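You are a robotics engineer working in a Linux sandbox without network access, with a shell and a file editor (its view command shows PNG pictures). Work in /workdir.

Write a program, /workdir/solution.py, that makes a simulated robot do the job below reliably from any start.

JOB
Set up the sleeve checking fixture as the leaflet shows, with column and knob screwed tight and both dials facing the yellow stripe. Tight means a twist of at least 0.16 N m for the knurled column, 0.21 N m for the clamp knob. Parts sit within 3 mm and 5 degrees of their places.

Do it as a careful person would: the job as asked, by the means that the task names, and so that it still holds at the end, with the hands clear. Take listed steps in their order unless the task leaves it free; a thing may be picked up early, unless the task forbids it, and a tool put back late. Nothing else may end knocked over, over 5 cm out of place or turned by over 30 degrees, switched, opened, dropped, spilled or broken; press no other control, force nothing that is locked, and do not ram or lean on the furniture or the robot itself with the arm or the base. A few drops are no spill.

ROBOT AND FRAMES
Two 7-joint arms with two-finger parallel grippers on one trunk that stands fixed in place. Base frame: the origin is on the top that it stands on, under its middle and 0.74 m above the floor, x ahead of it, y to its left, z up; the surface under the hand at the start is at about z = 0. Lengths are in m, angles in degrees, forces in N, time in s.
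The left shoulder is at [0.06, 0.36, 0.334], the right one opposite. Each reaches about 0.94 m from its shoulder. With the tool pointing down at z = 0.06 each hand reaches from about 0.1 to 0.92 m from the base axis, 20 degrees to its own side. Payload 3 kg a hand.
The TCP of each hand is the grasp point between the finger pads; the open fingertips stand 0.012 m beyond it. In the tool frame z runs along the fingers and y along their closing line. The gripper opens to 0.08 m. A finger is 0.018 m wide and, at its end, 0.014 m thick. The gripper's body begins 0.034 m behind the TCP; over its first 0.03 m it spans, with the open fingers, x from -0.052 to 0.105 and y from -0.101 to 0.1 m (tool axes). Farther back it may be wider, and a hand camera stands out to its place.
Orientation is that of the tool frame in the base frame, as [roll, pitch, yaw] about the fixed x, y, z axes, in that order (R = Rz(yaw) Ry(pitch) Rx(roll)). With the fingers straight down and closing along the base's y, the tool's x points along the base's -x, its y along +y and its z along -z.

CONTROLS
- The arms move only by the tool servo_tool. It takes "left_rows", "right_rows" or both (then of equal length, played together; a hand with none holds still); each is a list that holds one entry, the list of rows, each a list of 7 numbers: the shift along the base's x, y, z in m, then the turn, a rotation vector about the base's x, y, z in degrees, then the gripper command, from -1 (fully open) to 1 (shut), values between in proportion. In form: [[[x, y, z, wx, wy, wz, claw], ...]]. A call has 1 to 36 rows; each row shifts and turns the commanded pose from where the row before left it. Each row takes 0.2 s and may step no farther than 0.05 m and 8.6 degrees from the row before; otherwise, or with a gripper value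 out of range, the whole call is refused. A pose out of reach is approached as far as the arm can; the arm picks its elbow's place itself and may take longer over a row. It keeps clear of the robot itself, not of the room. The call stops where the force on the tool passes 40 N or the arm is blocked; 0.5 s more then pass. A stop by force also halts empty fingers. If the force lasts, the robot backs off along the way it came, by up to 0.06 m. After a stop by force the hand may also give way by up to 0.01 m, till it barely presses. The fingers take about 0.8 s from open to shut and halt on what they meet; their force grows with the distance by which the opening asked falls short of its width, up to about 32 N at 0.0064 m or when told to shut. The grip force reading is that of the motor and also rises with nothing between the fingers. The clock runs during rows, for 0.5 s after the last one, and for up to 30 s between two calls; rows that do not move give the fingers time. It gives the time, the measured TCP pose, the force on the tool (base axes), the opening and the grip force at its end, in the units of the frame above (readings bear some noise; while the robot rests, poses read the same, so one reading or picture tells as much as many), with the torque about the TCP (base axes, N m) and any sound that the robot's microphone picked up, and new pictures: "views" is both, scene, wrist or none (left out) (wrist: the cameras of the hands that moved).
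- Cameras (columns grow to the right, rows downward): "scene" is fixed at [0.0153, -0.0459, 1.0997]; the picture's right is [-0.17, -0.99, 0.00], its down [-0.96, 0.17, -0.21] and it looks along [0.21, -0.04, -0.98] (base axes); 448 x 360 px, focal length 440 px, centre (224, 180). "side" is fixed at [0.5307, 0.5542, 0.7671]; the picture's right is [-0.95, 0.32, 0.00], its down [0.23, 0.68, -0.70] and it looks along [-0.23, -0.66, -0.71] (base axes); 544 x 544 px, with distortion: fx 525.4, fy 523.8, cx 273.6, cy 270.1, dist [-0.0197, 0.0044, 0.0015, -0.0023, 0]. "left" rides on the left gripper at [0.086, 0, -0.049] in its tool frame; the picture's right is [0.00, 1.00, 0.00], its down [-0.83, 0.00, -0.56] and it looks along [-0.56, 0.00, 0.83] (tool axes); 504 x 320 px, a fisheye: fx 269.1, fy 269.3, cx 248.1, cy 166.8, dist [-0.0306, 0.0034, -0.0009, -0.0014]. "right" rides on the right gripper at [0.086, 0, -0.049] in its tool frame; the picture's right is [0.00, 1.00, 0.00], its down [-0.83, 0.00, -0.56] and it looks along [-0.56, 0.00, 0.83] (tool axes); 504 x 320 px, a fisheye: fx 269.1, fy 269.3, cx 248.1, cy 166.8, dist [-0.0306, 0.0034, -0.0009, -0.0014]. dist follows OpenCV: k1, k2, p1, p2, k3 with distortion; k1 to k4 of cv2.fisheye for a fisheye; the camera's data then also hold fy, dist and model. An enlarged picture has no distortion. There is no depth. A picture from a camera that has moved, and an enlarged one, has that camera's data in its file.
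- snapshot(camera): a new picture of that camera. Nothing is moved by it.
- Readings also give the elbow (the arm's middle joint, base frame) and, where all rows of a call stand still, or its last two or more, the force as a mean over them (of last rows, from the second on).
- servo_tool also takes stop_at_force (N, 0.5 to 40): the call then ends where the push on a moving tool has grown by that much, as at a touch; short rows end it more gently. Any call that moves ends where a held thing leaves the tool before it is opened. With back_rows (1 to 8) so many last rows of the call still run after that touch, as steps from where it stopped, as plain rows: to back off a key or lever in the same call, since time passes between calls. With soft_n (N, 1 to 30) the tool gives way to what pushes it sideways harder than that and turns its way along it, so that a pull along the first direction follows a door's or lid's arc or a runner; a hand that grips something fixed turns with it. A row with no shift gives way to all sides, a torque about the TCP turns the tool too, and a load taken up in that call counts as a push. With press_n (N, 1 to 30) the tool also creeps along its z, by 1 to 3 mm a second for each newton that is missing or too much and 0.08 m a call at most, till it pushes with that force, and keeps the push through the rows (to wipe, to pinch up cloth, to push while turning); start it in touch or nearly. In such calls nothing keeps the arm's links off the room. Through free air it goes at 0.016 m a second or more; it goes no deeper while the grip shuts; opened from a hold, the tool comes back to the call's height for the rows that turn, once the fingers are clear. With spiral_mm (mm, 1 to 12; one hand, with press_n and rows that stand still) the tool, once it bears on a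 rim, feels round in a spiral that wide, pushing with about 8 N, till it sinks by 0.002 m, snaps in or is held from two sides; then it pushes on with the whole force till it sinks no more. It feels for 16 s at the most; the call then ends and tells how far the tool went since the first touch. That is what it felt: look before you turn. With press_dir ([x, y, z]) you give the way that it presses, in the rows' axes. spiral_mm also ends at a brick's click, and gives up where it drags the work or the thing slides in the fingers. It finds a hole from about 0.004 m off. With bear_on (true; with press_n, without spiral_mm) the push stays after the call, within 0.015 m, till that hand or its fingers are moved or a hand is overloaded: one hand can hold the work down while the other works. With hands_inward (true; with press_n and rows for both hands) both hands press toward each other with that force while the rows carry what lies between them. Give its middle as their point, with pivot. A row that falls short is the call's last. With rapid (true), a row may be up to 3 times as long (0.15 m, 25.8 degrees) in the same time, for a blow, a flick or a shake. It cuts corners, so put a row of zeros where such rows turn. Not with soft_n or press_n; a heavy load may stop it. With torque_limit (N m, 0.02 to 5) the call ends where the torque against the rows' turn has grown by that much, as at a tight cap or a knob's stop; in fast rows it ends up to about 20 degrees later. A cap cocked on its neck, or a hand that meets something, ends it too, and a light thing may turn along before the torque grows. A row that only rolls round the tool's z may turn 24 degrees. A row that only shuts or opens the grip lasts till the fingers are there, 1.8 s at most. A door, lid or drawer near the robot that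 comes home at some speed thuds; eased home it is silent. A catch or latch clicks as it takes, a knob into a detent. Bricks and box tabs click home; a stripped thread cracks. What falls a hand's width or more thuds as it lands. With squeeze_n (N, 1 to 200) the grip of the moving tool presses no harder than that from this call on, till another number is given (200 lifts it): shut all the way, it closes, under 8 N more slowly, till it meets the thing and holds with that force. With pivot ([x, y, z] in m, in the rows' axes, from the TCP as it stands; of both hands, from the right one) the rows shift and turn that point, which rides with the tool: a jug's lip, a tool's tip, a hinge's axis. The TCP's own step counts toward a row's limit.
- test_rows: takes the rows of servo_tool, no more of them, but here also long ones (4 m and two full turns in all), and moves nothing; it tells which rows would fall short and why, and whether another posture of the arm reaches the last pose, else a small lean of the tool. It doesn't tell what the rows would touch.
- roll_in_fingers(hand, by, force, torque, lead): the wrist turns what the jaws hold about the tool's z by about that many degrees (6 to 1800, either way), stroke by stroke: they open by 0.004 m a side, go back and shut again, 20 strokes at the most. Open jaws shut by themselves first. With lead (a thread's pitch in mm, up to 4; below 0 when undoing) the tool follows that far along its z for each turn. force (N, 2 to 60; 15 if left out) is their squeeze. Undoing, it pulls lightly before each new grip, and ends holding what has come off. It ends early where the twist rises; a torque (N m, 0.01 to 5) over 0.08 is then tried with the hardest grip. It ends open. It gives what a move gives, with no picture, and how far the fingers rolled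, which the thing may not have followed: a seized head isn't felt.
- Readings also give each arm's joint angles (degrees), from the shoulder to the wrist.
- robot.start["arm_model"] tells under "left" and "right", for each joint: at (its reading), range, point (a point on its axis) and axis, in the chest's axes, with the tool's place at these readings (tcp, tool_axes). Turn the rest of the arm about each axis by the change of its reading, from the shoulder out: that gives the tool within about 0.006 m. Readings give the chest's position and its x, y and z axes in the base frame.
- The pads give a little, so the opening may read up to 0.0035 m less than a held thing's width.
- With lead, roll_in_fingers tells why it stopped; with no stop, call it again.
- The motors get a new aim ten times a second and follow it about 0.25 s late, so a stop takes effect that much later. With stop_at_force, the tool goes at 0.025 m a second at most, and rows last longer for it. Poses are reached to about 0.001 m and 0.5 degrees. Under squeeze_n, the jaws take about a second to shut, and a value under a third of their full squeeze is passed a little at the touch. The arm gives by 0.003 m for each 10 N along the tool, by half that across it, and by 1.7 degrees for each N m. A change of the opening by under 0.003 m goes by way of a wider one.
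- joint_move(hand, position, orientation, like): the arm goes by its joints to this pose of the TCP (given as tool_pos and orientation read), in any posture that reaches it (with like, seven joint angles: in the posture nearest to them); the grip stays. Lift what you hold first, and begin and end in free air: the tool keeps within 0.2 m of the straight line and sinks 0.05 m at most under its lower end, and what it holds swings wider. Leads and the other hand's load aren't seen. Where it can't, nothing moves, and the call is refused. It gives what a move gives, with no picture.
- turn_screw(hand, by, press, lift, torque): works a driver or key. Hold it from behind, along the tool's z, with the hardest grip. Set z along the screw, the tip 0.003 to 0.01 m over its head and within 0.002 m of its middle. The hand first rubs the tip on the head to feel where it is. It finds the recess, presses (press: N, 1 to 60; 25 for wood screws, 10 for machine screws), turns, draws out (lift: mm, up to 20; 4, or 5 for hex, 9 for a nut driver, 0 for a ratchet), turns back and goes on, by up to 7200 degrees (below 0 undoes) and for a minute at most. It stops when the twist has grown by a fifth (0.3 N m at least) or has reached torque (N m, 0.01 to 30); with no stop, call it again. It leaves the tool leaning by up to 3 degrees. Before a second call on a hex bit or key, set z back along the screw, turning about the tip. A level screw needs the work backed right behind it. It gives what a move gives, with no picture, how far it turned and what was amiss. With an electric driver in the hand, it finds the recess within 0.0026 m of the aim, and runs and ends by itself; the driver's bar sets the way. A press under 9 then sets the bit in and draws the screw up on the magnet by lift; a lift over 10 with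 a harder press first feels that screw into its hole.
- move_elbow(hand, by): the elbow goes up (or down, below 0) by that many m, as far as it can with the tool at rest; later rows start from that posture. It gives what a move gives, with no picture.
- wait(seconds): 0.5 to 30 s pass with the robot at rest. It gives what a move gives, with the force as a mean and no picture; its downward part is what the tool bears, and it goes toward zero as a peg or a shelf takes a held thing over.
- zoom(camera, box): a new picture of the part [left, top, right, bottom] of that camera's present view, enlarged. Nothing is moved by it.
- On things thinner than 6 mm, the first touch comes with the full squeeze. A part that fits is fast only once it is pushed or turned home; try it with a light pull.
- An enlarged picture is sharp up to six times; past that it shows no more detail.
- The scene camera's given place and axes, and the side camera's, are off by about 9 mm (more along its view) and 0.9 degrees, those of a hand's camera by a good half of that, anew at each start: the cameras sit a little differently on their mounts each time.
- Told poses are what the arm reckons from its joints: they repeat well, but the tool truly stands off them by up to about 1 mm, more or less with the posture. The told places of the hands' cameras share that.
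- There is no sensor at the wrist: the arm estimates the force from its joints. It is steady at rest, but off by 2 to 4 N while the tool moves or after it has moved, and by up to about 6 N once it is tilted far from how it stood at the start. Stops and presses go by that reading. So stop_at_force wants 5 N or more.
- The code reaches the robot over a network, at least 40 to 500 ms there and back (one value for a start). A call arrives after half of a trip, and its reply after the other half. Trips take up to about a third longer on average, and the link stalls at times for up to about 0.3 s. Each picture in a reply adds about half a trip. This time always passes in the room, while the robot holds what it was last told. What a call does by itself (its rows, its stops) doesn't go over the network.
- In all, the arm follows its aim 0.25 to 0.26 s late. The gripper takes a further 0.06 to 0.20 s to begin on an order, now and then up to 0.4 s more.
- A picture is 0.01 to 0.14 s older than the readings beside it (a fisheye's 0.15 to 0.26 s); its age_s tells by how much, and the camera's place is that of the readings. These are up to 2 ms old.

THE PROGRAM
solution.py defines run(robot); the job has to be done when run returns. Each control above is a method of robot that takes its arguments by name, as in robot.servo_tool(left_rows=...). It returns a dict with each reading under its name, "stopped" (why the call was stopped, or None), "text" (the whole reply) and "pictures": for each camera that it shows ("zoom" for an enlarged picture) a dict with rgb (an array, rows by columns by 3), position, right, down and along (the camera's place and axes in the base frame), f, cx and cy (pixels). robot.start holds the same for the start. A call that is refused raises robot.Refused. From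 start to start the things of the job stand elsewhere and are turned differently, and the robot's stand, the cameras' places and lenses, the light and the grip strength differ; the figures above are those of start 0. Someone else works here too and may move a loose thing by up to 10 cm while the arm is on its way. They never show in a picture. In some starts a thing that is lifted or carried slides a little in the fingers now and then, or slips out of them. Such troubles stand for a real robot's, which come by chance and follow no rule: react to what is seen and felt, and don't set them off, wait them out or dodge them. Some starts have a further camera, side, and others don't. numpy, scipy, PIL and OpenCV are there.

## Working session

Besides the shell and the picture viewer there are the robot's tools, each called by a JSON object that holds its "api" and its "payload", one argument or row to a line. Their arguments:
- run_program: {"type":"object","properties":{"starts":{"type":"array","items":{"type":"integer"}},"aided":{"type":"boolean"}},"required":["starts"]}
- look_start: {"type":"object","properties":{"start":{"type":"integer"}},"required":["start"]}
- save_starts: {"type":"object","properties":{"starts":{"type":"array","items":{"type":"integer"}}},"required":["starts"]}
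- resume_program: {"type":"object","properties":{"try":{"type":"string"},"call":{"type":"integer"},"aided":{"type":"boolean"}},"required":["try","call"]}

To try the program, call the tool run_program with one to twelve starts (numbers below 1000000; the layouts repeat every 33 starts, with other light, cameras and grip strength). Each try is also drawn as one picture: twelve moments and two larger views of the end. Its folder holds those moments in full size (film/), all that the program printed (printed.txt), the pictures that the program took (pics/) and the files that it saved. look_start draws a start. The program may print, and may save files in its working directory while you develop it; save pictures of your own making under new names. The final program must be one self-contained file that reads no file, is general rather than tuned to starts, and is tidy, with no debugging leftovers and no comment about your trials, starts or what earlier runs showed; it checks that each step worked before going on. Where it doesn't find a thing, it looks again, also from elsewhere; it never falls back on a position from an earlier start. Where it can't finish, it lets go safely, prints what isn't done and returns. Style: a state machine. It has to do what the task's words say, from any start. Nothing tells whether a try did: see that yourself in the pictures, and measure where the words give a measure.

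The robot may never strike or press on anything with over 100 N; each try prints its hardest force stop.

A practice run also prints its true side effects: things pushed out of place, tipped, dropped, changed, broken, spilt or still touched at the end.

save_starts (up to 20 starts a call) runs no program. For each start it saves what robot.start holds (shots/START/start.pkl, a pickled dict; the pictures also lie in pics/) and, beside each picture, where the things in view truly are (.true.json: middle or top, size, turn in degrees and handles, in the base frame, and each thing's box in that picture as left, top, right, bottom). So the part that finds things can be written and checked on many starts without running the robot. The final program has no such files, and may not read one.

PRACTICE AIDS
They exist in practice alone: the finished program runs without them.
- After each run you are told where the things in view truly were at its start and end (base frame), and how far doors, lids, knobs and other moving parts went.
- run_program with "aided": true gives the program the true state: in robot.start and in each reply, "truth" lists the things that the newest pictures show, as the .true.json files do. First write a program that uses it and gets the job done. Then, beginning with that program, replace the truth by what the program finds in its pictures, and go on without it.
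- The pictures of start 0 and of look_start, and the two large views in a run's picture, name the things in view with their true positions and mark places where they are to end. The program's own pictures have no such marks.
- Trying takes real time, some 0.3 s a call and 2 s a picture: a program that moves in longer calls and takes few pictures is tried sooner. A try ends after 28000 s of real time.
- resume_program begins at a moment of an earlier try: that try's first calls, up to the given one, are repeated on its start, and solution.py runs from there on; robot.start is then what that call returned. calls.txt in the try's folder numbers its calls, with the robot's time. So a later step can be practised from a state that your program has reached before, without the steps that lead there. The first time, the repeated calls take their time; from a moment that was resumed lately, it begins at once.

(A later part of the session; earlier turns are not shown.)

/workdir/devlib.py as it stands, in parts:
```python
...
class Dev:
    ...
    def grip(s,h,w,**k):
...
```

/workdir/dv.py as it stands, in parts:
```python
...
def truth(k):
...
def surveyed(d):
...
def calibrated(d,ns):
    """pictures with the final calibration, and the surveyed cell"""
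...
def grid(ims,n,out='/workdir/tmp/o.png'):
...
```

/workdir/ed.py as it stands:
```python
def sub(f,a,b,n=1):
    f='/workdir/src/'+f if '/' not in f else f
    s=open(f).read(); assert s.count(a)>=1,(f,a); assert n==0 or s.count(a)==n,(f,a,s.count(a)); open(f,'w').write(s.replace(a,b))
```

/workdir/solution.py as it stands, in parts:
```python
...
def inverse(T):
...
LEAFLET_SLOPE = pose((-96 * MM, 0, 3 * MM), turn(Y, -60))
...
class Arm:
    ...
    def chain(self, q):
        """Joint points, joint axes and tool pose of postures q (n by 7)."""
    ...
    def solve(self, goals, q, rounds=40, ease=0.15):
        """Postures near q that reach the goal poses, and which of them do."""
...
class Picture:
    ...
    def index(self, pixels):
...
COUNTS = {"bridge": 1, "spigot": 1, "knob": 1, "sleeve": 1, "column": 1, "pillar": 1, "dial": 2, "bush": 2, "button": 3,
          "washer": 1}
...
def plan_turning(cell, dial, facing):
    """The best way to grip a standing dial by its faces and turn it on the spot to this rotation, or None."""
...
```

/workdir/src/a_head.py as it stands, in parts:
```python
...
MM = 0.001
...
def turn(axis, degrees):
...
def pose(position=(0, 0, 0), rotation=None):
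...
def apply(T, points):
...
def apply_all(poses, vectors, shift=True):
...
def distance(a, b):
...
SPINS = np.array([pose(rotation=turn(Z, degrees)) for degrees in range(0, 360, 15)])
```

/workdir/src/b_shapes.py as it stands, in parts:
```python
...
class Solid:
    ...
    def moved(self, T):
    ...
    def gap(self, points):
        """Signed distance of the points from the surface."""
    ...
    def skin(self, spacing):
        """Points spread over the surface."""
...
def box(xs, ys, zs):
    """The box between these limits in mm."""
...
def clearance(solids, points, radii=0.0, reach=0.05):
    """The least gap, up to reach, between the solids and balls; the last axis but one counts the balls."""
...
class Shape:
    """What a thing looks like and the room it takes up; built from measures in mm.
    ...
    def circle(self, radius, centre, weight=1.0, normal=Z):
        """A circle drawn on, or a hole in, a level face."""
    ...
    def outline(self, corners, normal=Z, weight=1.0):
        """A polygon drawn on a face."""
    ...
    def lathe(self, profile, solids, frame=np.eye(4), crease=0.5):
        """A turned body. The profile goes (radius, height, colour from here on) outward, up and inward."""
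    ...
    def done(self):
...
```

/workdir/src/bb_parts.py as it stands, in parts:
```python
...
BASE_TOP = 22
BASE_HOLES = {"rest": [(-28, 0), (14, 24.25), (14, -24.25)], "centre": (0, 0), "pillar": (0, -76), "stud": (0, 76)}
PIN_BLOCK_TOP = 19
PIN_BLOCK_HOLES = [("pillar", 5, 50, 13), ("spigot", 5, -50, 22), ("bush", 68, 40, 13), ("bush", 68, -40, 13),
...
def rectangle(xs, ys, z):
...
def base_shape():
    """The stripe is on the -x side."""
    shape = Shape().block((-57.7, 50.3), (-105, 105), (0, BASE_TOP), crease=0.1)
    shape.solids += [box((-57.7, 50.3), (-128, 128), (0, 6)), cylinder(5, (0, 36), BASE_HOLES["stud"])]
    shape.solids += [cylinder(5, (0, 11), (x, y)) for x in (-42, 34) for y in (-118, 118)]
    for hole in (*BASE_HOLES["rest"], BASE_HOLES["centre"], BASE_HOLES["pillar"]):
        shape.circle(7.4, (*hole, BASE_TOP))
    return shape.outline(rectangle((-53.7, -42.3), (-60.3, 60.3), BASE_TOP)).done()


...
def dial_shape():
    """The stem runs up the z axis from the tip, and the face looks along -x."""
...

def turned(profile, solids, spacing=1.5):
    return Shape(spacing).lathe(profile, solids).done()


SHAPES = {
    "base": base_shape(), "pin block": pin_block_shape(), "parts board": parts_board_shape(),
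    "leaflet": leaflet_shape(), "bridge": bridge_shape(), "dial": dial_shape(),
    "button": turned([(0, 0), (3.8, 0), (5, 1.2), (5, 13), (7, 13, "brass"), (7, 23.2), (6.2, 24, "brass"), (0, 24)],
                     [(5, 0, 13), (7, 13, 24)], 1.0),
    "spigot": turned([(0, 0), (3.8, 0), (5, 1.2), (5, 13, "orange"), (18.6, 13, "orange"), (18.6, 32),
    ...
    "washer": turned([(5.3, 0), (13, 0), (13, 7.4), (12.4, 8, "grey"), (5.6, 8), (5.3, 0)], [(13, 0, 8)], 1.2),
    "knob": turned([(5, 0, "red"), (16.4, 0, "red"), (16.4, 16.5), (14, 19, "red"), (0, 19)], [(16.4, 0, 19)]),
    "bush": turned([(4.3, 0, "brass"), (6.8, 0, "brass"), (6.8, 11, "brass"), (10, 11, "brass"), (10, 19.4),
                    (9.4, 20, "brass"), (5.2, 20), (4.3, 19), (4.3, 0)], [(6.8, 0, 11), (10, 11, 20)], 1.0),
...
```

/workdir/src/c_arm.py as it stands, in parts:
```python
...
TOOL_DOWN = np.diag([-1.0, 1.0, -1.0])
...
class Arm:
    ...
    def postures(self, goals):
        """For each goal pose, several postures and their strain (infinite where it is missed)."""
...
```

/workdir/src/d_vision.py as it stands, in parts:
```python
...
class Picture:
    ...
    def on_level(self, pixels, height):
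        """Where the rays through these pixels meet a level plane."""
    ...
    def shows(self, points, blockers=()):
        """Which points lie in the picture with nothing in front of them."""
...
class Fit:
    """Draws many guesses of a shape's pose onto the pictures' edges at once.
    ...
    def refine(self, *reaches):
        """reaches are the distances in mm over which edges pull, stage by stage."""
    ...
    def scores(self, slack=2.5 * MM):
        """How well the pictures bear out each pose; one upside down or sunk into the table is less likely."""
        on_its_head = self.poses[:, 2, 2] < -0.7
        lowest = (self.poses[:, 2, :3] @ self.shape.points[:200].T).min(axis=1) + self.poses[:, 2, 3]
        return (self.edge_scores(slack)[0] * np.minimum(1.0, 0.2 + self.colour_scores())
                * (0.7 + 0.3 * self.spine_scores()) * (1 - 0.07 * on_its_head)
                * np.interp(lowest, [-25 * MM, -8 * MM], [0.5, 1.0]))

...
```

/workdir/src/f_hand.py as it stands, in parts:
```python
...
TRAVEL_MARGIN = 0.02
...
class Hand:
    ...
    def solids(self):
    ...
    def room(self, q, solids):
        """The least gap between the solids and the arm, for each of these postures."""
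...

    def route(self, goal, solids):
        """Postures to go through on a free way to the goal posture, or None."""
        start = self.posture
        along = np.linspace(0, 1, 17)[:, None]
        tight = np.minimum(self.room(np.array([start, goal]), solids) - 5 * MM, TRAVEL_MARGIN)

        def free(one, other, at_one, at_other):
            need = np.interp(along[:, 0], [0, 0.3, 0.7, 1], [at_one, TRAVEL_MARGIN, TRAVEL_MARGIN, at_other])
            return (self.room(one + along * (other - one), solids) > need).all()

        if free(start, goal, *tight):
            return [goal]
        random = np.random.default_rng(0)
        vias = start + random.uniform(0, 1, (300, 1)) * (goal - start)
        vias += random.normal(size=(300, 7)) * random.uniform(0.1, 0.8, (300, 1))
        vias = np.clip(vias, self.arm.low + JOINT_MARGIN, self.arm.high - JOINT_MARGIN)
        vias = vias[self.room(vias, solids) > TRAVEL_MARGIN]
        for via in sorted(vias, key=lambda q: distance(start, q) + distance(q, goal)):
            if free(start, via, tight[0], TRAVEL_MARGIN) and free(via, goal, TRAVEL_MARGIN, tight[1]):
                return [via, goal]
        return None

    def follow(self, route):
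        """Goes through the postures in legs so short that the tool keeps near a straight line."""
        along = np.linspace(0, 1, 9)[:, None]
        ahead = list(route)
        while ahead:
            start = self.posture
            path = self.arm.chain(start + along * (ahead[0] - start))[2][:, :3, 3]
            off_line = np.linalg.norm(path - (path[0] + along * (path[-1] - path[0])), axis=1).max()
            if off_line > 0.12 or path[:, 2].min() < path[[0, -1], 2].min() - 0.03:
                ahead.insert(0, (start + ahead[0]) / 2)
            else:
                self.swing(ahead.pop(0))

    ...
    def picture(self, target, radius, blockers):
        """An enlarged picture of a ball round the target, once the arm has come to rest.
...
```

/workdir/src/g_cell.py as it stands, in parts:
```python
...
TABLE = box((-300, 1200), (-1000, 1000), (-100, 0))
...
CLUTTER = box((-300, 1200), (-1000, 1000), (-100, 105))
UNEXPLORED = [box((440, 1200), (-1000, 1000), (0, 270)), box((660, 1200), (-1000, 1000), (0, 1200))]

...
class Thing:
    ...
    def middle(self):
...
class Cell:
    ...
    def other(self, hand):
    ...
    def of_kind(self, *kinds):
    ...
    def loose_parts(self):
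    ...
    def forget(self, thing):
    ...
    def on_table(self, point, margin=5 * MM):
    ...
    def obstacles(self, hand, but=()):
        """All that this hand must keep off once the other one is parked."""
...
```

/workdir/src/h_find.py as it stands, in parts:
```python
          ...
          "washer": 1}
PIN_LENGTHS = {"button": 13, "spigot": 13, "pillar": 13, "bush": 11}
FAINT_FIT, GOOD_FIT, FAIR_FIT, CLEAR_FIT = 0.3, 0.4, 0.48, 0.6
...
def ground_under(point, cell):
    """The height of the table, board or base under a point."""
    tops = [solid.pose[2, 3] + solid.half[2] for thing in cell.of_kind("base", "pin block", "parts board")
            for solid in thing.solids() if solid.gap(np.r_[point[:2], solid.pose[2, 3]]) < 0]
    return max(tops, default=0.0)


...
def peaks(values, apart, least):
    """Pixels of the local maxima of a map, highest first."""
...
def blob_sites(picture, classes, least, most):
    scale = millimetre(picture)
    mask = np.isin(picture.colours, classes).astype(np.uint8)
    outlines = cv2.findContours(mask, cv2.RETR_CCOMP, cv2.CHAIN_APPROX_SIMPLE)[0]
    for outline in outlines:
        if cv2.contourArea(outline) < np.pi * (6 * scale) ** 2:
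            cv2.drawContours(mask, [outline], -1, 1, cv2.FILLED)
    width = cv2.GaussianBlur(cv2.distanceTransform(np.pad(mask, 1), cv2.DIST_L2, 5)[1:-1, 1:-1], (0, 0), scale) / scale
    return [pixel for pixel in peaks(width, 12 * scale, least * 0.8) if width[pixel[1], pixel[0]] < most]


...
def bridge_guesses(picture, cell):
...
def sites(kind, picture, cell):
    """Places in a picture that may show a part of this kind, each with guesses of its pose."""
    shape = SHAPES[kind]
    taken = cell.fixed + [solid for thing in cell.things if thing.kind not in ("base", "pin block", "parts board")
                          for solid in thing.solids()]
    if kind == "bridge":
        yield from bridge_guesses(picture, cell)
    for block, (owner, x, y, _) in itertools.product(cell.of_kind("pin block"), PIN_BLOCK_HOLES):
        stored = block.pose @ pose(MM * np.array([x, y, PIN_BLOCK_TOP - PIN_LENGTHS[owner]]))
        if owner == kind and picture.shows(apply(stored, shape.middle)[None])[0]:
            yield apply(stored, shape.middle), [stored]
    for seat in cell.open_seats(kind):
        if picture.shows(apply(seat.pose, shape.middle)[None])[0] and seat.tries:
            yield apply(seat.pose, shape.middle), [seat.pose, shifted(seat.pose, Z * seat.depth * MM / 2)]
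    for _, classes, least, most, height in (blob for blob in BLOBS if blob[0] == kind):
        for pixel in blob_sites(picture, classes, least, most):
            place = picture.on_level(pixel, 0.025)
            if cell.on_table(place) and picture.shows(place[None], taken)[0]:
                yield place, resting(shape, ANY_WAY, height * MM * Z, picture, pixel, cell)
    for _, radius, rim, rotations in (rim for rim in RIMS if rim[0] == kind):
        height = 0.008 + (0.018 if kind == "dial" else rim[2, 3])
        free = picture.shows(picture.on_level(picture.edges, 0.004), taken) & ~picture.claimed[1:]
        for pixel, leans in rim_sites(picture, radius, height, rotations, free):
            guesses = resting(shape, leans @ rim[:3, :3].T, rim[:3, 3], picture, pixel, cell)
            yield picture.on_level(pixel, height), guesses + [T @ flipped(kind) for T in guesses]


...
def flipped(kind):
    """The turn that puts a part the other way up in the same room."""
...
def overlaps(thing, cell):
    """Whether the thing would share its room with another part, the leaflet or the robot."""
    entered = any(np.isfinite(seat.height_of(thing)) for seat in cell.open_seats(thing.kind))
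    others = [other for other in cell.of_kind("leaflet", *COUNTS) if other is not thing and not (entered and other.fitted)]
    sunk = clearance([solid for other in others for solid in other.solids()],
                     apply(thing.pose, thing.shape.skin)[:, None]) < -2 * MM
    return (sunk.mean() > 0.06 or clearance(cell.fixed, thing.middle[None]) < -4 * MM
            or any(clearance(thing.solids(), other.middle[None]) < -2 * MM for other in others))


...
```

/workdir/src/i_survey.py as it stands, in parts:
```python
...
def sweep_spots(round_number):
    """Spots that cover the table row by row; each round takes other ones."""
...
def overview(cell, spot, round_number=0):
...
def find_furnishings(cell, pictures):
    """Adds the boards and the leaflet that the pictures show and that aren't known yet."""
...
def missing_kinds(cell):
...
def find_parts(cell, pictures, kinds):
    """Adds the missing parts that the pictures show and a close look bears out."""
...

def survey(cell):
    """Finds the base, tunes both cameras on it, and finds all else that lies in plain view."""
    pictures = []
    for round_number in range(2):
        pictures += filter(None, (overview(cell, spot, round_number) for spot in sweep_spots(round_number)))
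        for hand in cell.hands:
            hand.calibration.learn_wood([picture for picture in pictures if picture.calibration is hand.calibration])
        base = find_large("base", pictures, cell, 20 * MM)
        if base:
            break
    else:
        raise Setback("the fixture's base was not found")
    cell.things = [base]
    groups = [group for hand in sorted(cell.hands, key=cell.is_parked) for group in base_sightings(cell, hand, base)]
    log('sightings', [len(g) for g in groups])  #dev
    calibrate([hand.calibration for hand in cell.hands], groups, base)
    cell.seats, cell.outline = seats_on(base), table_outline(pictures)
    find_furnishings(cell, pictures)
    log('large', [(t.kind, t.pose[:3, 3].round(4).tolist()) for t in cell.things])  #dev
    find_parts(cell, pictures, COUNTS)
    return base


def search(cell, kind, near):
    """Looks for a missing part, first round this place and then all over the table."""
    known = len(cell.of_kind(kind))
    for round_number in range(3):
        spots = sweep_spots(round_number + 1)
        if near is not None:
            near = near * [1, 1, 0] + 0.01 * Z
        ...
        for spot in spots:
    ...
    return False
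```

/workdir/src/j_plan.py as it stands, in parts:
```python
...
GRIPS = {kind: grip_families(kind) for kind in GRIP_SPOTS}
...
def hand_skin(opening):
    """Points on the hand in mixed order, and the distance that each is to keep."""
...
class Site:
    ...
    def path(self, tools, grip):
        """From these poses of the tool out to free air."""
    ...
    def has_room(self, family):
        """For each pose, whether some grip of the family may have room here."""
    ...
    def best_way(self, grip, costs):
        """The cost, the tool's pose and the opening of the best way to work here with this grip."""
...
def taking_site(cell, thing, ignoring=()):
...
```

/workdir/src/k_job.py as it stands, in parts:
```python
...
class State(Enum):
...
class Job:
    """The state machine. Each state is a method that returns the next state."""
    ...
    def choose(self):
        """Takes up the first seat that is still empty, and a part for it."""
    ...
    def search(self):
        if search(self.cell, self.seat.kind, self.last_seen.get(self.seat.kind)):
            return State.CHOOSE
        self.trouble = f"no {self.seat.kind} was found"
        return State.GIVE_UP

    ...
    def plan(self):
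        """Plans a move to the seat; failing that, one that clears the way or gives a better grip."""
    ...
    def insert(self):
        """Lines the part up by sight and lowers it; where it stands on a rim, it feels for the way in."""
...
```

```bash
cd /workdir; python3 - <<'E'
from ed import sub
sub('h_find.py','''    """Whether the thing would share its room with another part, the leaflet or the robot."""''','''    """Whether the thing would share its room with another thing or the robot."""''')
sub('h_find.py','''    return (sunk.mean() > 0.06 or clearance(cell.fixed, thing.middle[None]) < -4 * MM
            or any(clearance(thing.solids(), other.middle[None]) < -2 * MM for other in others))''','''    grounds = cell.fixed + [solid for ground in cell.of_kind(*GROUNDS) for solid in ground.solids()]
    return (sunk.mean() > 0.06 or clearance(grounds, thing.middle[None]) < -7 * MM
            or any(distance(thing.middle, other.middle) < 7 * MM for other in others))''')
sub('h_find.py','''cell.of_kind("base", "pin block", "parts board")
''','''cell.of_kind(*GROUNDS)
''')
sub('h_find.py','''thing.kind not in ("base", "pin block", "parts board")
                          for solid in thing.solids()]''','''thing.kind not in GROUNDS for solid in thing.solids()]''')
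sub('h_find.py','''PIN_LENGTHS =''','''GROUNDS = "base", "pin block", "parts board"
PIN_LENGTHS =''')
sub('h_find.py','''    return [pixel for pixel in peaks(width, 12 * scale, least * 0.8) if width[pixel[1], pixel[0]] < most]''','''    return [(pixel, width[pixel[1], pixel[0]]) for pixel in peaks(width, 12 * scale, least * 0.8)
            if width[pixel[1], pixel[0]] < most]''')
sub('h_find.py','''        for pixel in blob_sites(picture, classes, least, most):
            place = picture.on_level(pixel, 0.025)
            if cell.on_table(place) and picture.shows(place[None], taken)[0]:''','''        for pixel, half_width in blob_sites(picture, classes, least, most):
            place = picture.on_level(pixel, BASE_TOP * MM)
            is_stripe = half_width < 6.3 and stripe.gap(place) < 2 * MM
            if cell.on_table(place) and picture.shows(place[None], taken)[0] and not is_stripe:''')
sub('h_find.py','''    if kind == "bridge":
        yield from bridge_guesses(picture, cell)
''','''    stripe = box(*STRIPE, (0, BASE_TOP)).moved(cell.of_kind("base")[0].pose)
    if kind == "bridge":
        yield from bridge_guesses(picture, cell)
''')
sub('h_find.py','''        if owner == kind and picture.shows(apply(stored, shape.middle)[None])[0]:''','''        fits = owner == kind or (owner, kind) == ("bush", "button")
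        if fits and picture.shows(apply(stored, shape.middle)[None])[0]:''')
sub('h_find.py','''PIN_BLOCK_TOP - PIN_LENGTHS[owner]]''','''PIN_BLOCK_TOP - PIN_LENGTHS.get(kind, 0)]''')
sub('bb_parts.py','''rectangle((-53.7, -42.3), (-60.3, 60.3), BASE_TOP)''','''rectangle(*STRIPE, BASE_TOP)''')
sub('bb_parts.py','''PIN_BLOCK_TOP = 19''','''STRIPE = (-53.7, -42.3), (-60.3, 60.3)
PIN_BLOCK_TOP = 19''')
sub('bb_parts.py','''def turned(profile''','''def knob_shape():
    shape = Shape(1.5).circle(5, (0, 0, 0), 4, -Z)
    return shape.lathe([(5, 0, "red"), (16.4, 0, "red"), (16.4, 16.5), (14, 19, "red"), (0, 19)], [(16.4, 0, 19)]).done()


def turned(profile''')
sub('bb_parts.py','''    "knob": turned([(5, 0, "red"), (16.4, 0, "red"), (16.4, 16.5), (14, 19, "red"), (0, 19)], [(16.4, 0, 19)]),
''','')
sub('bb_parts.py','''"dial": dial_shape(),''','''"dial": dial_shape(), "knob": knob_shape(),''')
sub('d_vision.py','0.07 * on_its_head','0.1 * on_its_head')
E
cat > tmp/a.py <<'E'
import sys; sys.path.insert(0,'/workdir')
from dv import *
c,pics=calibrated('runs/022_start4',[51,52]); T=c.of_kind('knob')[0].pose; c.forget(c.of_kind('knob')[0])
print(Fit(SHAPES['knob'],[T,T@flipped('knob')],pics,c.solids(),samples=250).refine(2,1,.5).scores())
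for k in (0,1,6):
    j,c=surveyed(f'runs/022_start{k}'); c.things=[j.base]; top=apply(j.base.pose,BASE_TOP*MM*Z)
    for hand in c.hands:
        q,strain=hand.arm.postures(pose(top+0.13*Z,TOOL_DOWN)@SPINS[::4]); b=q.reshape(-1,7)[strain.argmin()]
        Q=np.array([np.r_[b[:6],r] for r in np.linspace(hand.arm.low[6]+0.5,hand.arm.high[6]-0.5,4)])
        print(k,hand.name,top.round(2),strain.min().round(2),np.degrees(b).round(),hand.room(Q,c.obstacles(hand)+[CLUTTER]).round(3),[hand.route(x,c.obstacles(hand)+[CLUTTER]) is not None for x in Q])
E
timeout 300 python3 tmp/a.py; awk '$1>70 && $1<125' runs/022_start0/trace.txt | grep -v wait | cut -c1-120 | head -20
```

```text
[0.2864553  0.49514924]
0 left [ 0.34 -0.08  0.02] 0.0 [ 58.  12.   0. 133.  -0.  35.  57.] [-0.002 -0.007 -0.002  0.018] [True, True, True, True]
0 right [ 0.34 -0.08  0.02] 0.32 [  45.   -5.    0.  157.    0.   29. -135.] [0.006 0.006 0.007 0.007] [True, True, True, True]
1 left [0.34 0.17 0.02] 1.15 [  34.  -15.    0.  167.    0.   28. -146.] [-0.005 -0.     0.017 -0.001] [True, True, True, True]
1 right [0.34 0.17 0.02] 0.0 [ 62.  22.   0. 117.  -0.  41.  62.] [-0.004 -0.011 -0.004  0.023] [True, True, True, True]
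6 left [0.34 0.07 0.02] 0.26 [  46.   -4.    0.  156.    0.   29. -134.] [0.007 0.005 0.007 0.008] [True, True, True, True]
6 right [0.34 0.07 0.02] 0.0 [ 57.  11.  -0. 135.   0.  34.  57.] [-0.001 -0.006 -0.001  0.018] [True, True, True, True]
70.7 right joint_move {'position': [0.528, -0.204, 0.336], 'orientation': [-180.0, -40.0, 60.0]} -> [0.5279, -0.2042, 0.
74.0 right joint_move {'position': [0.528, -0.404, 0.336], 'orientation': [-180.0, -40.0, 60.0]} -> [0.527, -0.4042, 0.3
77.6 right joint_move {'position': [0.332, -0.404, 0.336], 'orientation': [180.0, -40.0, 120.0]} -> [0.3321, -0.4049, 0.
82.9 right joint_move {'position': [0.124, -0.403, 0.496], 'orientation': [-180.0, -40.0, -150.0]} -> [0.1243, -0.4034, 
87.0 right joint_move {'position': [0.134, -0.602, 0.336], 'orientation': [180.0, -40.0, 150.0]} -> [0.1345, -0.6027, 0.
90.1 right joint_move {'position': [0.334, -0.602, 0.336], 'orientation': [180.0, -40.0, 150.0]} -> [0.3341, -0.6016, 0.
94.2 right joint_move {'position': [0.528, -0.604, 0.336], 'orientation': [-180.0, -40.0, 60.0]} -> [0.5277, -0.6036, 0.
100.9 right joint_move {'position': [0.421, -0.2, 0.537], 'orientation': [150.0, 16.0, 164.0]} -> [0.4207, -0.2002, 0.53
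102.5 right joint_move {'position': [0.366, -0.094, 0.436], 'orientation': [-177.0, 20.0, -142.0]} -> [0.3654, -0.0939, 
104.8 right joint_move {'position': [0.325, -0.069, 0.178], 'orientation': [180.0, -40.0, -30.0]} -> [0.3249, -0.0685, 0
110.3 right joint_move {'position': [0.208, -0.001, 0.287], 'orientation': [180.0, -9.0, 150.0]} -> [0.2075, -0.0003, 0.
114.9 right joint_move {'position': [0.255, 0.051, 0.274], 'orientation': [136.0, -0.0, -176.0]} -> [0.2552, 0.0514, 0.2
118.0 right joint_move {'position': [0.208, -0.153, 0.162], 'orientation': [-180.0, 11.0, -150.0]} -> [0.2076, -0.1531, 
121.7 right joint_move {'position': [0.362, -0.038, 0.32], 'orientation': [136.0, 34.0, -172.0]} -> [0.3616, -0.0378, 0.
123.8 right joint_move {'position': [0.476, -0.188, 0.443], 'orientation': [138.0, 31.0, -174.0]} -> [0.4759, -0.1878, 0
```

```bash
cd /workdir; python3 - <<'E'
from dv import *
r=[]
for k in range(33):
    t=[t for t in truth(k) if t['kind']=='leaflet']
    if t:
        t=t[0]; T=pose([*t['centre'][:2],0],turn(Z,t['yaw']+90)); r.append((round(apply(T,[[-0.096,-0.21,0],[-0.096,0.21,0]])[:,0].min(),3),k,t['yaw']))
print(sorted(r)[:8])
E
```

```text
[(np.float64(0.446), 2, -93.0), (np.float64(0.45), 22, -91.0), (np.float64(0.468), 26, -90.0), (np.float64(0.479), 11, -89.0), (np.float64(0.484), 27, -94.0), (np.float64(0.497), 15, -87.0), (np.float64(0.503), 32, -91.0), (np.float64(0.504), 3, -92.0)]
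```

```bash
cd /workdir; python3 - <<'E'
from ed import sub
s=open('/workdir/src/f_hand.py').read()
a=s.index('    def route(self'); b=s.index('    def follow(self')
s=s[:a]+'''    def vias(self, start, goal, solids):
        """Free postures beside and above the direct way, with the tool pointing down; the shortest detours first."""
        random = np.random.default_rng(0)
        q = start + np.clip(random.uniform(-0.2, 1.2, (160, 1)), 0, 1) * (goal - start)
        tools = self.arm.chain(q)[2]
        tools[:, :3, 3] += random.uniform(0.1, 1, (160, 1)) * random.normal([0, 0, 0.15], [0.12, 0.12, 0.06], (160, 3))
        q = self.arm.solve(tools, q, 12)[0]
        q = q[(self.room(q, solids) > TRAVEL_MARGIN) & (self.arm.chain(q)[2][:, 2, 2] < 0.1)]
        return q[np.argsort(np.linalg.norm(q - start, axis=1) + np.linalg.norm(q - goal, axis=1))]

    def route(self, goal, solids):
        """Postures to go through on a free way to the goal posture, or None."""
        start = self.posture
        along = np.linspace(0, 1, 17)
        tight = np.minimum(self.room(np.array([start, goal]), solids) - 5 * MM, TRAVEL_MARGIN)

        def free(one, other, at_one=TRAVEL_MARGIN, at_other=TRAVEL_MARGIN):
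            need = np.interp(along, [0, 0.3, 0.7, 1], [at_one, TRAVEL_MARGIN, TRAVEL_MARGIN, at_other])
            return (self.room(one + along[:, None] * (other - one), solids) > need).all()

        if free(start, goal, *tight):
            return [goal]
        firsts, lasts = [], []
        for via in self.vias(start, goal, solids):
            out, home = free(start, via, at_one=tight[0]), free(via, goal, at_other=tight[1])
            if out and home:
                return [via, goal]
            firsts += [via] * int(out)
            lasts += [via] * int(home)
        return next(([*pair, goal] for pair in itertools.product(firsts[:10], lasts[:10]) if free(*pair)), None)

'''+s[b:]
open('/workdir/src/f_hand.py','w').write(s)
sub('g_cell.py','''UNEXPLORED = [box((440, 1200), (-1000, 1000), (0, 270)), box((660, 1200), (-1000, 1000), (0, 1200))]''','''UNEXPLORED = [box((0, 310), (-1000, 1000), (-400, 0)).moved(pose(0.53 * X) @ LEAFLET_SLOPE),
              box((660, 1200), (-1000, 1000), (0, 1200))]''')
s=open('/workdir/src/i_survey.py').read()
a=s.index('def survey(cell)'); b=s.index('    cell.things = [base]')
s=s.replace('''    find_parts(cell, pictures, COUNTS)
    return base
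''','''    find_parts(cell, pictures, COUNTS)
    for kind in missing_kinds(cell):
        search(cell, kind, None, 1)
    return base
''')
a=s.index('def search(cell')
s=s[:a]+'''def search(cell, kind, near, rounds=3):
    """Looks for the missing parts of a kind, first round this place or their board and then all over the table."""
    for board in cell.of_kind("pin block" if kind in PIN_LENGTHS else "parts board")[:near is None]:
        near = board.middle
    for round_number in range(1, rounds + 1):
        spots = sweep_spots(round_number)
        if near is not None:
            near = near * [1, 1, 0] + 0.01 * Z
            spots = [near] + sorted(spots, key=lambda spot: distance(spot, near))
        for spot in spots:
            if kind not in missing_kinds(cell):
                return
            pictures = [overview(cell, spot, round_number)] if cell.on_table(spot, -0.08) else []
            if any(pictures):
                find_furnishings(cell, pictures)
                find_parts(cell, pictures, missing_kinds(cell))
'''
open('/workdir/src/i_survey.py','w').write(s)
sub('k_job.py','''        if search(self.cell, self.seat.kind, self.last_seen.get(self.seat.kind)):
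            return State.CHOOSE
''','''        search(self.cell, self.seat.kind, self.last_seen.get(self.seat.kind))
        if any(thing.kind == self.seat.kind for thing in self.cell.loose_parts()):
            return State.CHOOSE
''')
E
cat > t2.py <<'E'
from dv import *
def dry(d,verbose=False):
    j,c=surveyed(d); st=State.CHOOSE; n=0; out=[]; T0=time.process_time()
    while st is not State.FACE_DIALS and n<120:
        n+=1
        if st is State.CHOOSE: st=j.choose()
        elif st is State.EXAMINE: st=State.PLAN
        elif st is State.PLAN:
            t=time.process_time()
            try: st=j.plan()
            except Setback as e:
                out.append(f'FAIL({j.thing.kind}@{j.thing.middle.round(3).tolist()} for {j.seat.kind} {time.process_time()-t:.0f}s)')
                if j.thing.kind==j.seat.kind: j.thing.pose=j.seat.pose; j.thing.fitted=True; j.seat.filled_by=j.thing
                else: c.forget(j.thing)
                st=State.CHOOSE
            dt=time.process_time()-t
        elif st is State.TAKE:
            m=j.move; T=m.leaving@inverse(m.grip.tool)
            out.append(f"{j.thing.kind[:3]}{'' if j.to_seat else '>TABLE'}{'/%d'%m.grip.tilt if m.grip.tilt else ''}{':c%.0f'%m.cost if m.cost>18 else ''}{':%.0fs'%dt if dt>5 else ''}")
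            if verbose: print(f"{j.thing.kind:7s}{m.hand.name:6s} tilt{m.grip.tilt:4d} cost {m.cost:4.1f} slack {(m.opening-m.grip.width)*500:.1f} seat {j.to_seat} hold {(inverse(m.grip.tool)[:3,3]*1e3).round(1)} drop {(T[2,3]-j.seat.pose[2,3])*1e3:.1f} {dt:.1f}s")
            j.thing.pose=T
            if j.to_seat: j.thing.pose[:3,3]=j.seat.pose[:3,3]; j.thing.fitted=True; j.seat.filled_by=j.thing
            st=State.CHOOSE
        elif st is State.SEARCH: out.append('missing-'+j.seat.kind); t=Thing(j.seat.kind,j.seat.pose,fitted=True); c.things.append(t); j.seat.filled_by=t; st=State.CHOOSE
        else: out.append(str(st)); break
    for x in c.of_kind('dial'):
        o=plan_turning(c,x,j.base.pose[:3,:3]); out.append('turn:'+('%d'%o[2] if o else 'FAIL')); x.pose=pose(x.pose[:3,3],j.base.pose[:3,:3])
    print(d.split('start')[1],' '.join(out),f'[{time.process_time()-T0:.0f}s]',flush=True)
def latest(k): return sorted(os.path.dirname(f) for f in glob.glob(f'runs/*_start{k}/things.pkl'))[-1]
if __name__=='__main__':
    for k in sys.argv[1:]: dry(latest(int(k)))
E
./build.sh dev; cat >> solution.py <<'E'
Job.choose=lambda s: State.DONE
E
export OMP_NUM_THREADS=1 OPENBLAS_NUM_THREADS=1; (timeout 560 python3 t2.py 0 2 4 6 8 10 > tmp/d0.txt 2>&1 & timeout 560 python3 t2.py 1 3 5 7 9 > tmp/d1.txt 2>&1; wait); cat tmp/d0.txt tmp/d1.txt
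```

```text
2443 solution.py
0 but but but/-30 spi col pil sle/52 bri/30 was kno>TABLE/-10 kno bus bus dia/80 dia/-52 turn:30 turn:45 [25s]
2 but but but spi col>TABLE/30 col pil sle/-30 bri/-30 FAIL(washer@[0.5, -0.313, 0.004] for washer 0s) kno bus/45 bus dia/-20 dia/80:c19 turn:-134 turn:150 [29s]
4 but but but/-30 spi col>TABLE/30 col missing-pillar sle bri FAIL(washer@[0.315, -0.256, 0.01] for washer 16s) kno>TABLE/160:c20 kno>TABLE/80 kno>TABLE/-10 kno bus>TABLE bus bus FAIL(dial@[0.376, -0.409, 0.017] for dial 0s) dia/80 turn:0 turn:-134 [38s]
6 but but/-30 but/38:5s spi/-38 col pil sle bri was kno>TABLE/-20 kno bus/10 bus dia/-71 FAIL(dial@[0.395, -0.247, 0.017] for dial 0s) turn:0 turn:45 [22s]
8 but but but spi>TABLE/120 spi/65 col pil sle FAIL(bridge@[0.216, -0.106, 0.008] for bridge 0s) FAIL(washer@[0.155, -0.281, 0.004] for washer 0s) kno bus bus/-20:8s FAIL(dial@[0.473, -0.106, 0.009] for dial 0s) FAIL(dial@[0.267, -0.362, 0.017] for dial 9s) turn:0 turn:0 [31s]
10 but but but spi/-38 col pil sle bri/10 was kno bus bus FAIL(dial@[0.442, -0.061, 0.009] for dial 0s) dia/-59 turn:0 turn:-134 [14s]
1 but but/52:6s but/-30:c20 spi col pil sle bri/20 FAIL(washer@[0.104, -0.133, 0.003] for washer 0s) kno bus>TABLE/105 bus/-30 bus/-65 dia/-45 dia/-80 turn:-134 turn:30 [30s]
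3 but but but/52 spi/30:6s col pil sle bri/20 FAIL(washer@[0.051, -0.075, 0.004] for washer 0s) kno bus/-20 bus/38:6s FAIL(dial@[0.291, 0.057, 0.027] for dial 10s) dia/-71 turn:0 turn:45 [40s]
5 but/52:c25 but/38:6s but spi col pil sle bri/30 was kno bus/10:6s bus dia/-71 FAIL(dial@[0.154, -0.186, 0.009] for dial 1s) turn:-134 turn:0 [28s]
7 but but>TABLE/120 but/52:c25 but>TABLE/-65 but>TABLE/-65 but>TABLE/-65 but>TABLE/-65 but>TABLE/-65 but>TABLE/-65 but>TABLE/-65 but>TABLE/-65 but>TABLE/-65 but>TABLE/-65 but>TABLE/-65 but>TABLE/-65 but>TABLE/-65 but>TABLE/-65 State.GIVE_UP turn:FAIL turn:FAIL [21s]
9 FAIL(button@[0.28, 0.047, 0.004] for button 0s) but but/30:7s spi>TABLE/-59 spi/59 col>TABLE/-10 col pil sle bri was kno>TABLE/30 kno FAIL(bush@[0.2, 0.357, 0.01] for bush 6s) bus FAIL(dial@[0.486, -0.096, 0.017] for dial 0s) FAIL(dial@[0.594, -0.272, 0.009] for dial 0s) turn:0 turn:0 [31s]
```

```bash
cd /workdir; cat >> dv.py <<'E'

def topview(c,P,r=0.16,size=330,extra=(),text=''):
    t=np.linspace(r,-r,size); G=np.stack(np.meshgrid(P[0]+t,P[1]+t,indexing='ij'),-1); im=np.zeros((size,size,3),np.uint8)+np.uint8([60,110,160]); H=np.zeros((size,size))
    def px(W): return np.column_stack([(r-(W[:,1]-P[1]))/(2*r)*size,(r-(W[:,0]-P[0]))/(2*r)*size]).astype(np.int32)
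    items=[(s,(200,200,200)) for s in c.fixed[1:]]+[(s,{'base':(60,60,60),'leaflet':(200,230,230),'pin block':(170,170,170),'parts board':(150,150,150)}.get(x.kind,(0,160,0) if x.fitted else (0,220,255))) for x in c.things for s in x.solids()]
    for s,col in sorted(items,key=lambda v:v[0].skin(1)[:,2].max()):
        W=s.skin(max(s.half.max()/6,0.003)); W=W[W[:,2]>-0.002]
        if len(W)>2: h=cv2.convexHull(px(W)); cv2.fillPoly(im,[h],col); cv2.polylines(im,[h],True,(0,0,0))
    for s in extra: cv2.polylines(im,[cv2.convexHull(px(s.skin(0.01)))],True,(255,0,255))
    cv2.circle(im,(size//2,size//2),3,(0,0,255),-1); cv2.putText(im,text,(3,15),0,0.5,(255,0,0),2); return im
def built(j,c,upto):
    """fills the seats before the first one of this kind with the nearest parts"""
    for s in c.seats:
        if s.kind==upto: break
        m=[t for t in c.loose_parts() if t.kind==s.kind]
        t=m[0] if m else Thing(s.kind,s.pose)
        if not m: c.things.append(t)
        t.pose=s.pose; t.fitted=True; s.filled_by=t
def why(c,t):
    src=taking_site(c,t); room=[f for f in GRIPS[t.kind] if src.has_room(f).any()]
    reach=[(f,h) for f in room for h in c.hands if np.isfinite(src.reach(h,f,c.obstacles(h,but=[t]))).any()]
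    ok=sorted({(round(f[0].width*1e3),f[0].tilt,h.name[0]) for f,h in reach if any(np.isfinite(src.best_way(g,src.reach(h,f,None))[0]) for g in f)})
    return f"room {sorted({(round(f[0].width*1e3),f[0].tilt) for f in room})} reach {len(reach)} ok {ok}"
E
cat > tmp/a.py <<'E'
import sys; sys.path.insert(0,'/workdir')
from t2 import *
ims=[]
for k,kind,P in ((2,'washer',[.5,-.313]),(4,'dial',[.376,-.409]),(6,'dial',[.395,-.247]),(8,'bridge',[.216,-.106]),(8,'washer',[.155,-.281]),(8,'dial',[.473,-.106]),(8,'dial',[.267,-.362]),(1,'washer',[.104,-.133]),(3,'washer',[.051,-.075]),(5,'dial',[.154,-.186]),(9,'bush',[.2,.357]),(9,'dial',[.594,-.272])):
    j,c=surveyed(latest(k)); t=min(c.of_kind(kind),key=lambda t:distance(t.middle[:2],P))
    ims.append(topview(c,t.middle,size=300,text=f'{k} {kind}'))
    c.things=[x for x in c.things if not x.shape.loose or x is t]
    print(k,kind,why(c,t)[:260])
grid(ims,4)
E
timeout 500 python3 tmp/a.py
```

```text
2 washer room [] reach 0 ok []
4 dial room [] reach 0 ok []
6 dial room [] reach 0 ok []
8 bridge room [] reach 0 ok []
8 washer room [] reach 0 ok []
8 dial room [] reach 0 ok []
8 dial room [(44, -90), (44, -80), (44, -71), (44, -65), (44, -59), (44, -52), (44, -45), (44, 65), (44, 71), (44, 80), (44, 90)] reach 7 ok []
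1 washer room [] reach 0 ok []
3 washer room [] reach 0 ok []
5 dial room [(44, -90), (44, -80), (44, -71), (44, 65), (44, 71), (44, 80), (44, 90)] reach 0 ok []
9 bush room [(20, -30), (20, -20), (20, -10), (20, 0), (20, 10), (20, 20), (20, 30), (20, 38), (20, 45), (20, 52)] reach 3 ok []
9 dial room [] reach 0 ok []
```

View /workdir/tmp/o.png

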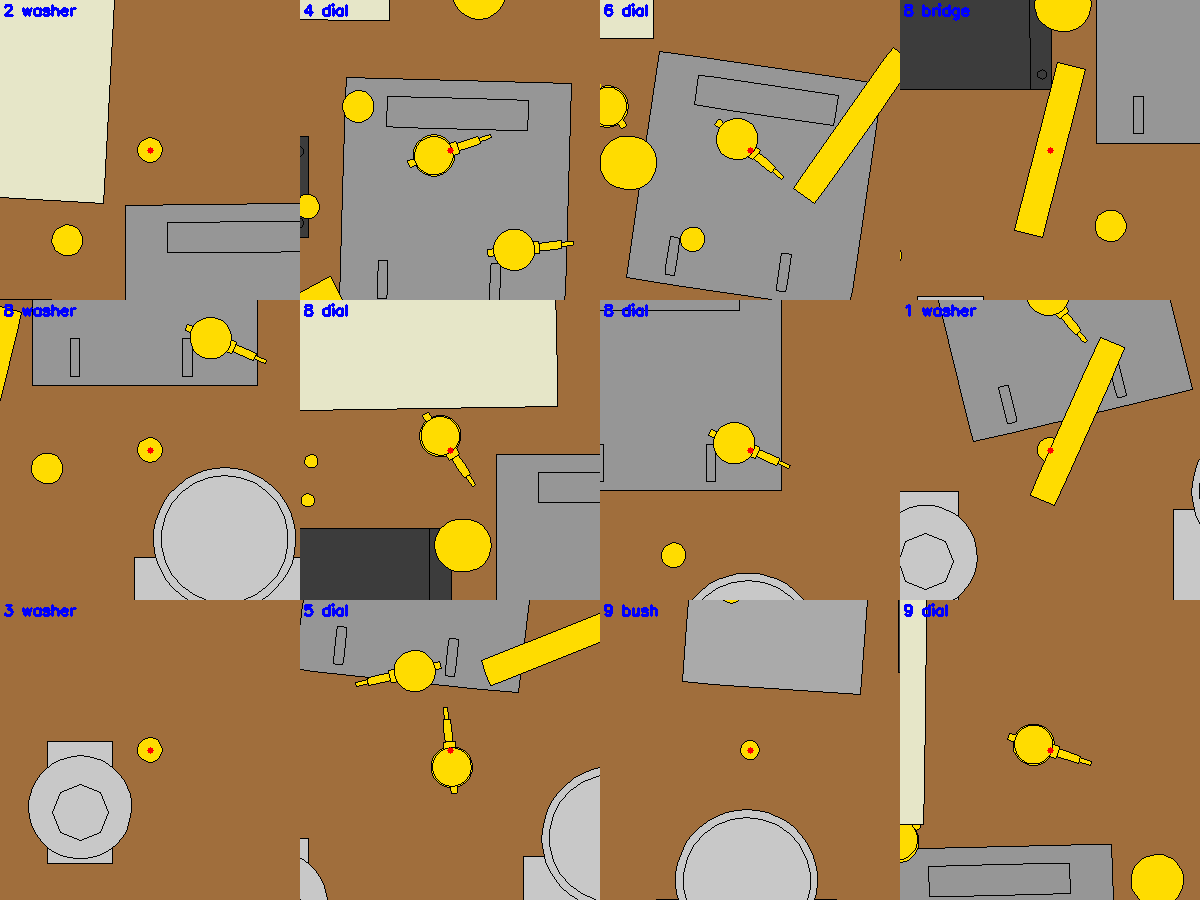

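```bash
cd /workdir; cat > tmp/a.py <<'E'
import sys; sys.path.insert(0,'/workdir')
from t2 import *
for k,kind,P in ((2,'washer',[.5,-.313]),(8,'bridge',[.216,-.106]),(8,'washer',[.155,-.281]),(9,'dial',[.594,-.272]),(1,'washer',[.104,-.133])):
    j,c=surveyed(latest(k)); t=min(c.of_kind(kind),key=lambda t:distance(t.middle[:2],P))
    print(k,kind,t.middle.round(4),t.pose[:3,:3].round(2).tolist(),[ (x['centre'],x['tilt']) for x in truth(k) if x['kind']==kind])
for k in range(11):
    j,c=surveyed(latest(k)); o=c.outline.reshape(-1,2); print(k,o.min(0).round(2),o.max(0).round(2),end='; ')
E
timeout 500 python3 tmp/a.py; python3 -c "
import cv2,numpy as np,glob
a=[cv2.resize(cv2.imread(f),(450,450)) for f in sorted(glob.glob('shots/*/pics/*side.png'))[:3]]
cv2.imwrite('tmp/o.png',np.hstack(a))"
```

```text
2 washer [ 0.4999 -0.3126  0.004 ] [[-0.98, 0.17, 0.0], [0.17, 0.98, 0.0], [-0.0, 0.0, -1.0]] [([0.5, -0.313, 0.004], 0)]
8 bridge [ 0.2164 -0.1063  0.0085] [[-0.24, 0.97, -0.06], [-0.93, -0.25, -0.26], [-0.27, -0.0, 0.96]] [([0.218, -0.106, 0.009], 13)]
8 washer [ 0.1552 -0.2806  0.004 ] [[-1.0, -0.01, 0.0], [0.01, -1.0, -0.0], [0.0, -0.0, 1.0]] [([0.157, -0.281, 0.004], 0)]
9 dial [ 0.5936 -0.2719  0.009 ] [[0.0, 0.95, 0.31], [0.0, -0.31, 0.95], [1.0, -0.0, -0.0]] [([0.594, -0.271, 0.009], 90), ([0.486, -0.096, 0.017], 99)]
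1 washer [ 0.1038 -0.1326  0.0033] [[1.0, -0.06, -0.03], [0.05, 1.0, -0.05], [0.03, 0.05, 1.0]] [([0.104, -0.132, 0.004], 0)]
0 [-0.05 -0.66] [0.72 0.52]; 1 [-0.05 -0.42] [0.72 0.76]; 2 [-0.08 -0.66] [0.67 0.52]; 3 [-0.05 -0.42] [0.72 0.76]; 4 [-0.05 -0.71] [0.72 0.47]; 5 [-0.05 -0.42] [0.73 0.76]; 6 [-0.05 -0.52] [0.72 0.67]; 7 [-0.05 -0.42] [0.72 0.76]; 8 [-0.05 -0.57] [0.72 0.62]; 9 [-0.05 -0.52] [0.72 0.67]; 10 [-0.05 -0.62] [0.72 0.57]; 
```

View /workdir/tmp/o.png

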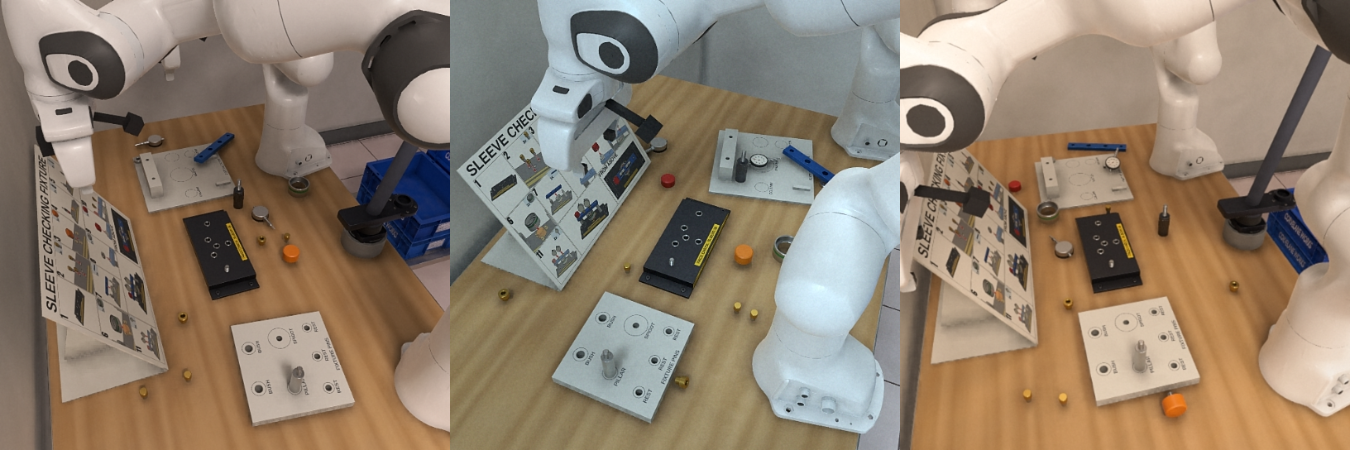

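```bash
cd /workdir; cat > tmp/a.py <<'E'
import sys; sys.path.insert(0,'/workdir')
from t2 import *
for k,kind,P in ((8,'washer',[.155,-.281]),(8,'bridge',[.216,-.106])):
    j,c=surveyed(latest(k)); t=min(c.of_kind(kind),key=lambda t:distance(t.middle[:2],P))
    s=taking_site(c,t); f=GRIPS[kind][0]; pts,m=hand_skin(round(f[0].width+5*MM,4))
    for g in f[:12]:
        tools=s.poses@g.tool; W=apply_all(tools,pts); ok=tools[:,2,2]<-0.3
        print((inverse(g.tool)[:3,3]*1e3).round(1),(W[ok][...,2]-m).min(1).max().round(4),clearance(s.solids,W[ok],m).max().round(4))
E
timeout 500 python3 tmp/a.py
```

```text
[0.  0.  7.5] -0.006 -0.0114
[0.  0.  9.5] -0.004 -0.0114
[ 0.   0.  11.5] -0.002 -0.0114
[ 0.   0.  12.8] -0.0007 -0.0114
[ 0.   0.  14.1] 0.0006 -0.0114
[-4.   0.   7.5] -0.006 -0.0074
[4.  0.  7.5] -0.006 -0.0154
[-4.  0. 11.] -0.0025 -0.0074
[ 4.  0. 11.] -0.0025 -0.0154
[-4.   0.  13.5] 0.0 -0.0074
[ 4.   0.  13.5] 0.0 -0.0154
[0. 0. 9.] -0.01 -0.01
[ 0.  0. 11.] -0.008 -0.008
[ 0.  0. 13.] -0.0061 -0.0061
[ 0.   0.  14.3] -0.0049 -0.0049
[ 0.   0.  15.6] -0.0036 -0.0036
[-4. -0.  9.] -0.01 -0.01
[4. 0. 9.] -0.01 -0.01
[-4.  -0.  12.5] -0.0066 -0.0066
[ 4.   0.  12.5] -0.0066 -0.0066
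[-4. -0. 15.] -0.0042 -0.0042
[ 4.  0. 15.] -0.0042 -0.0042
```

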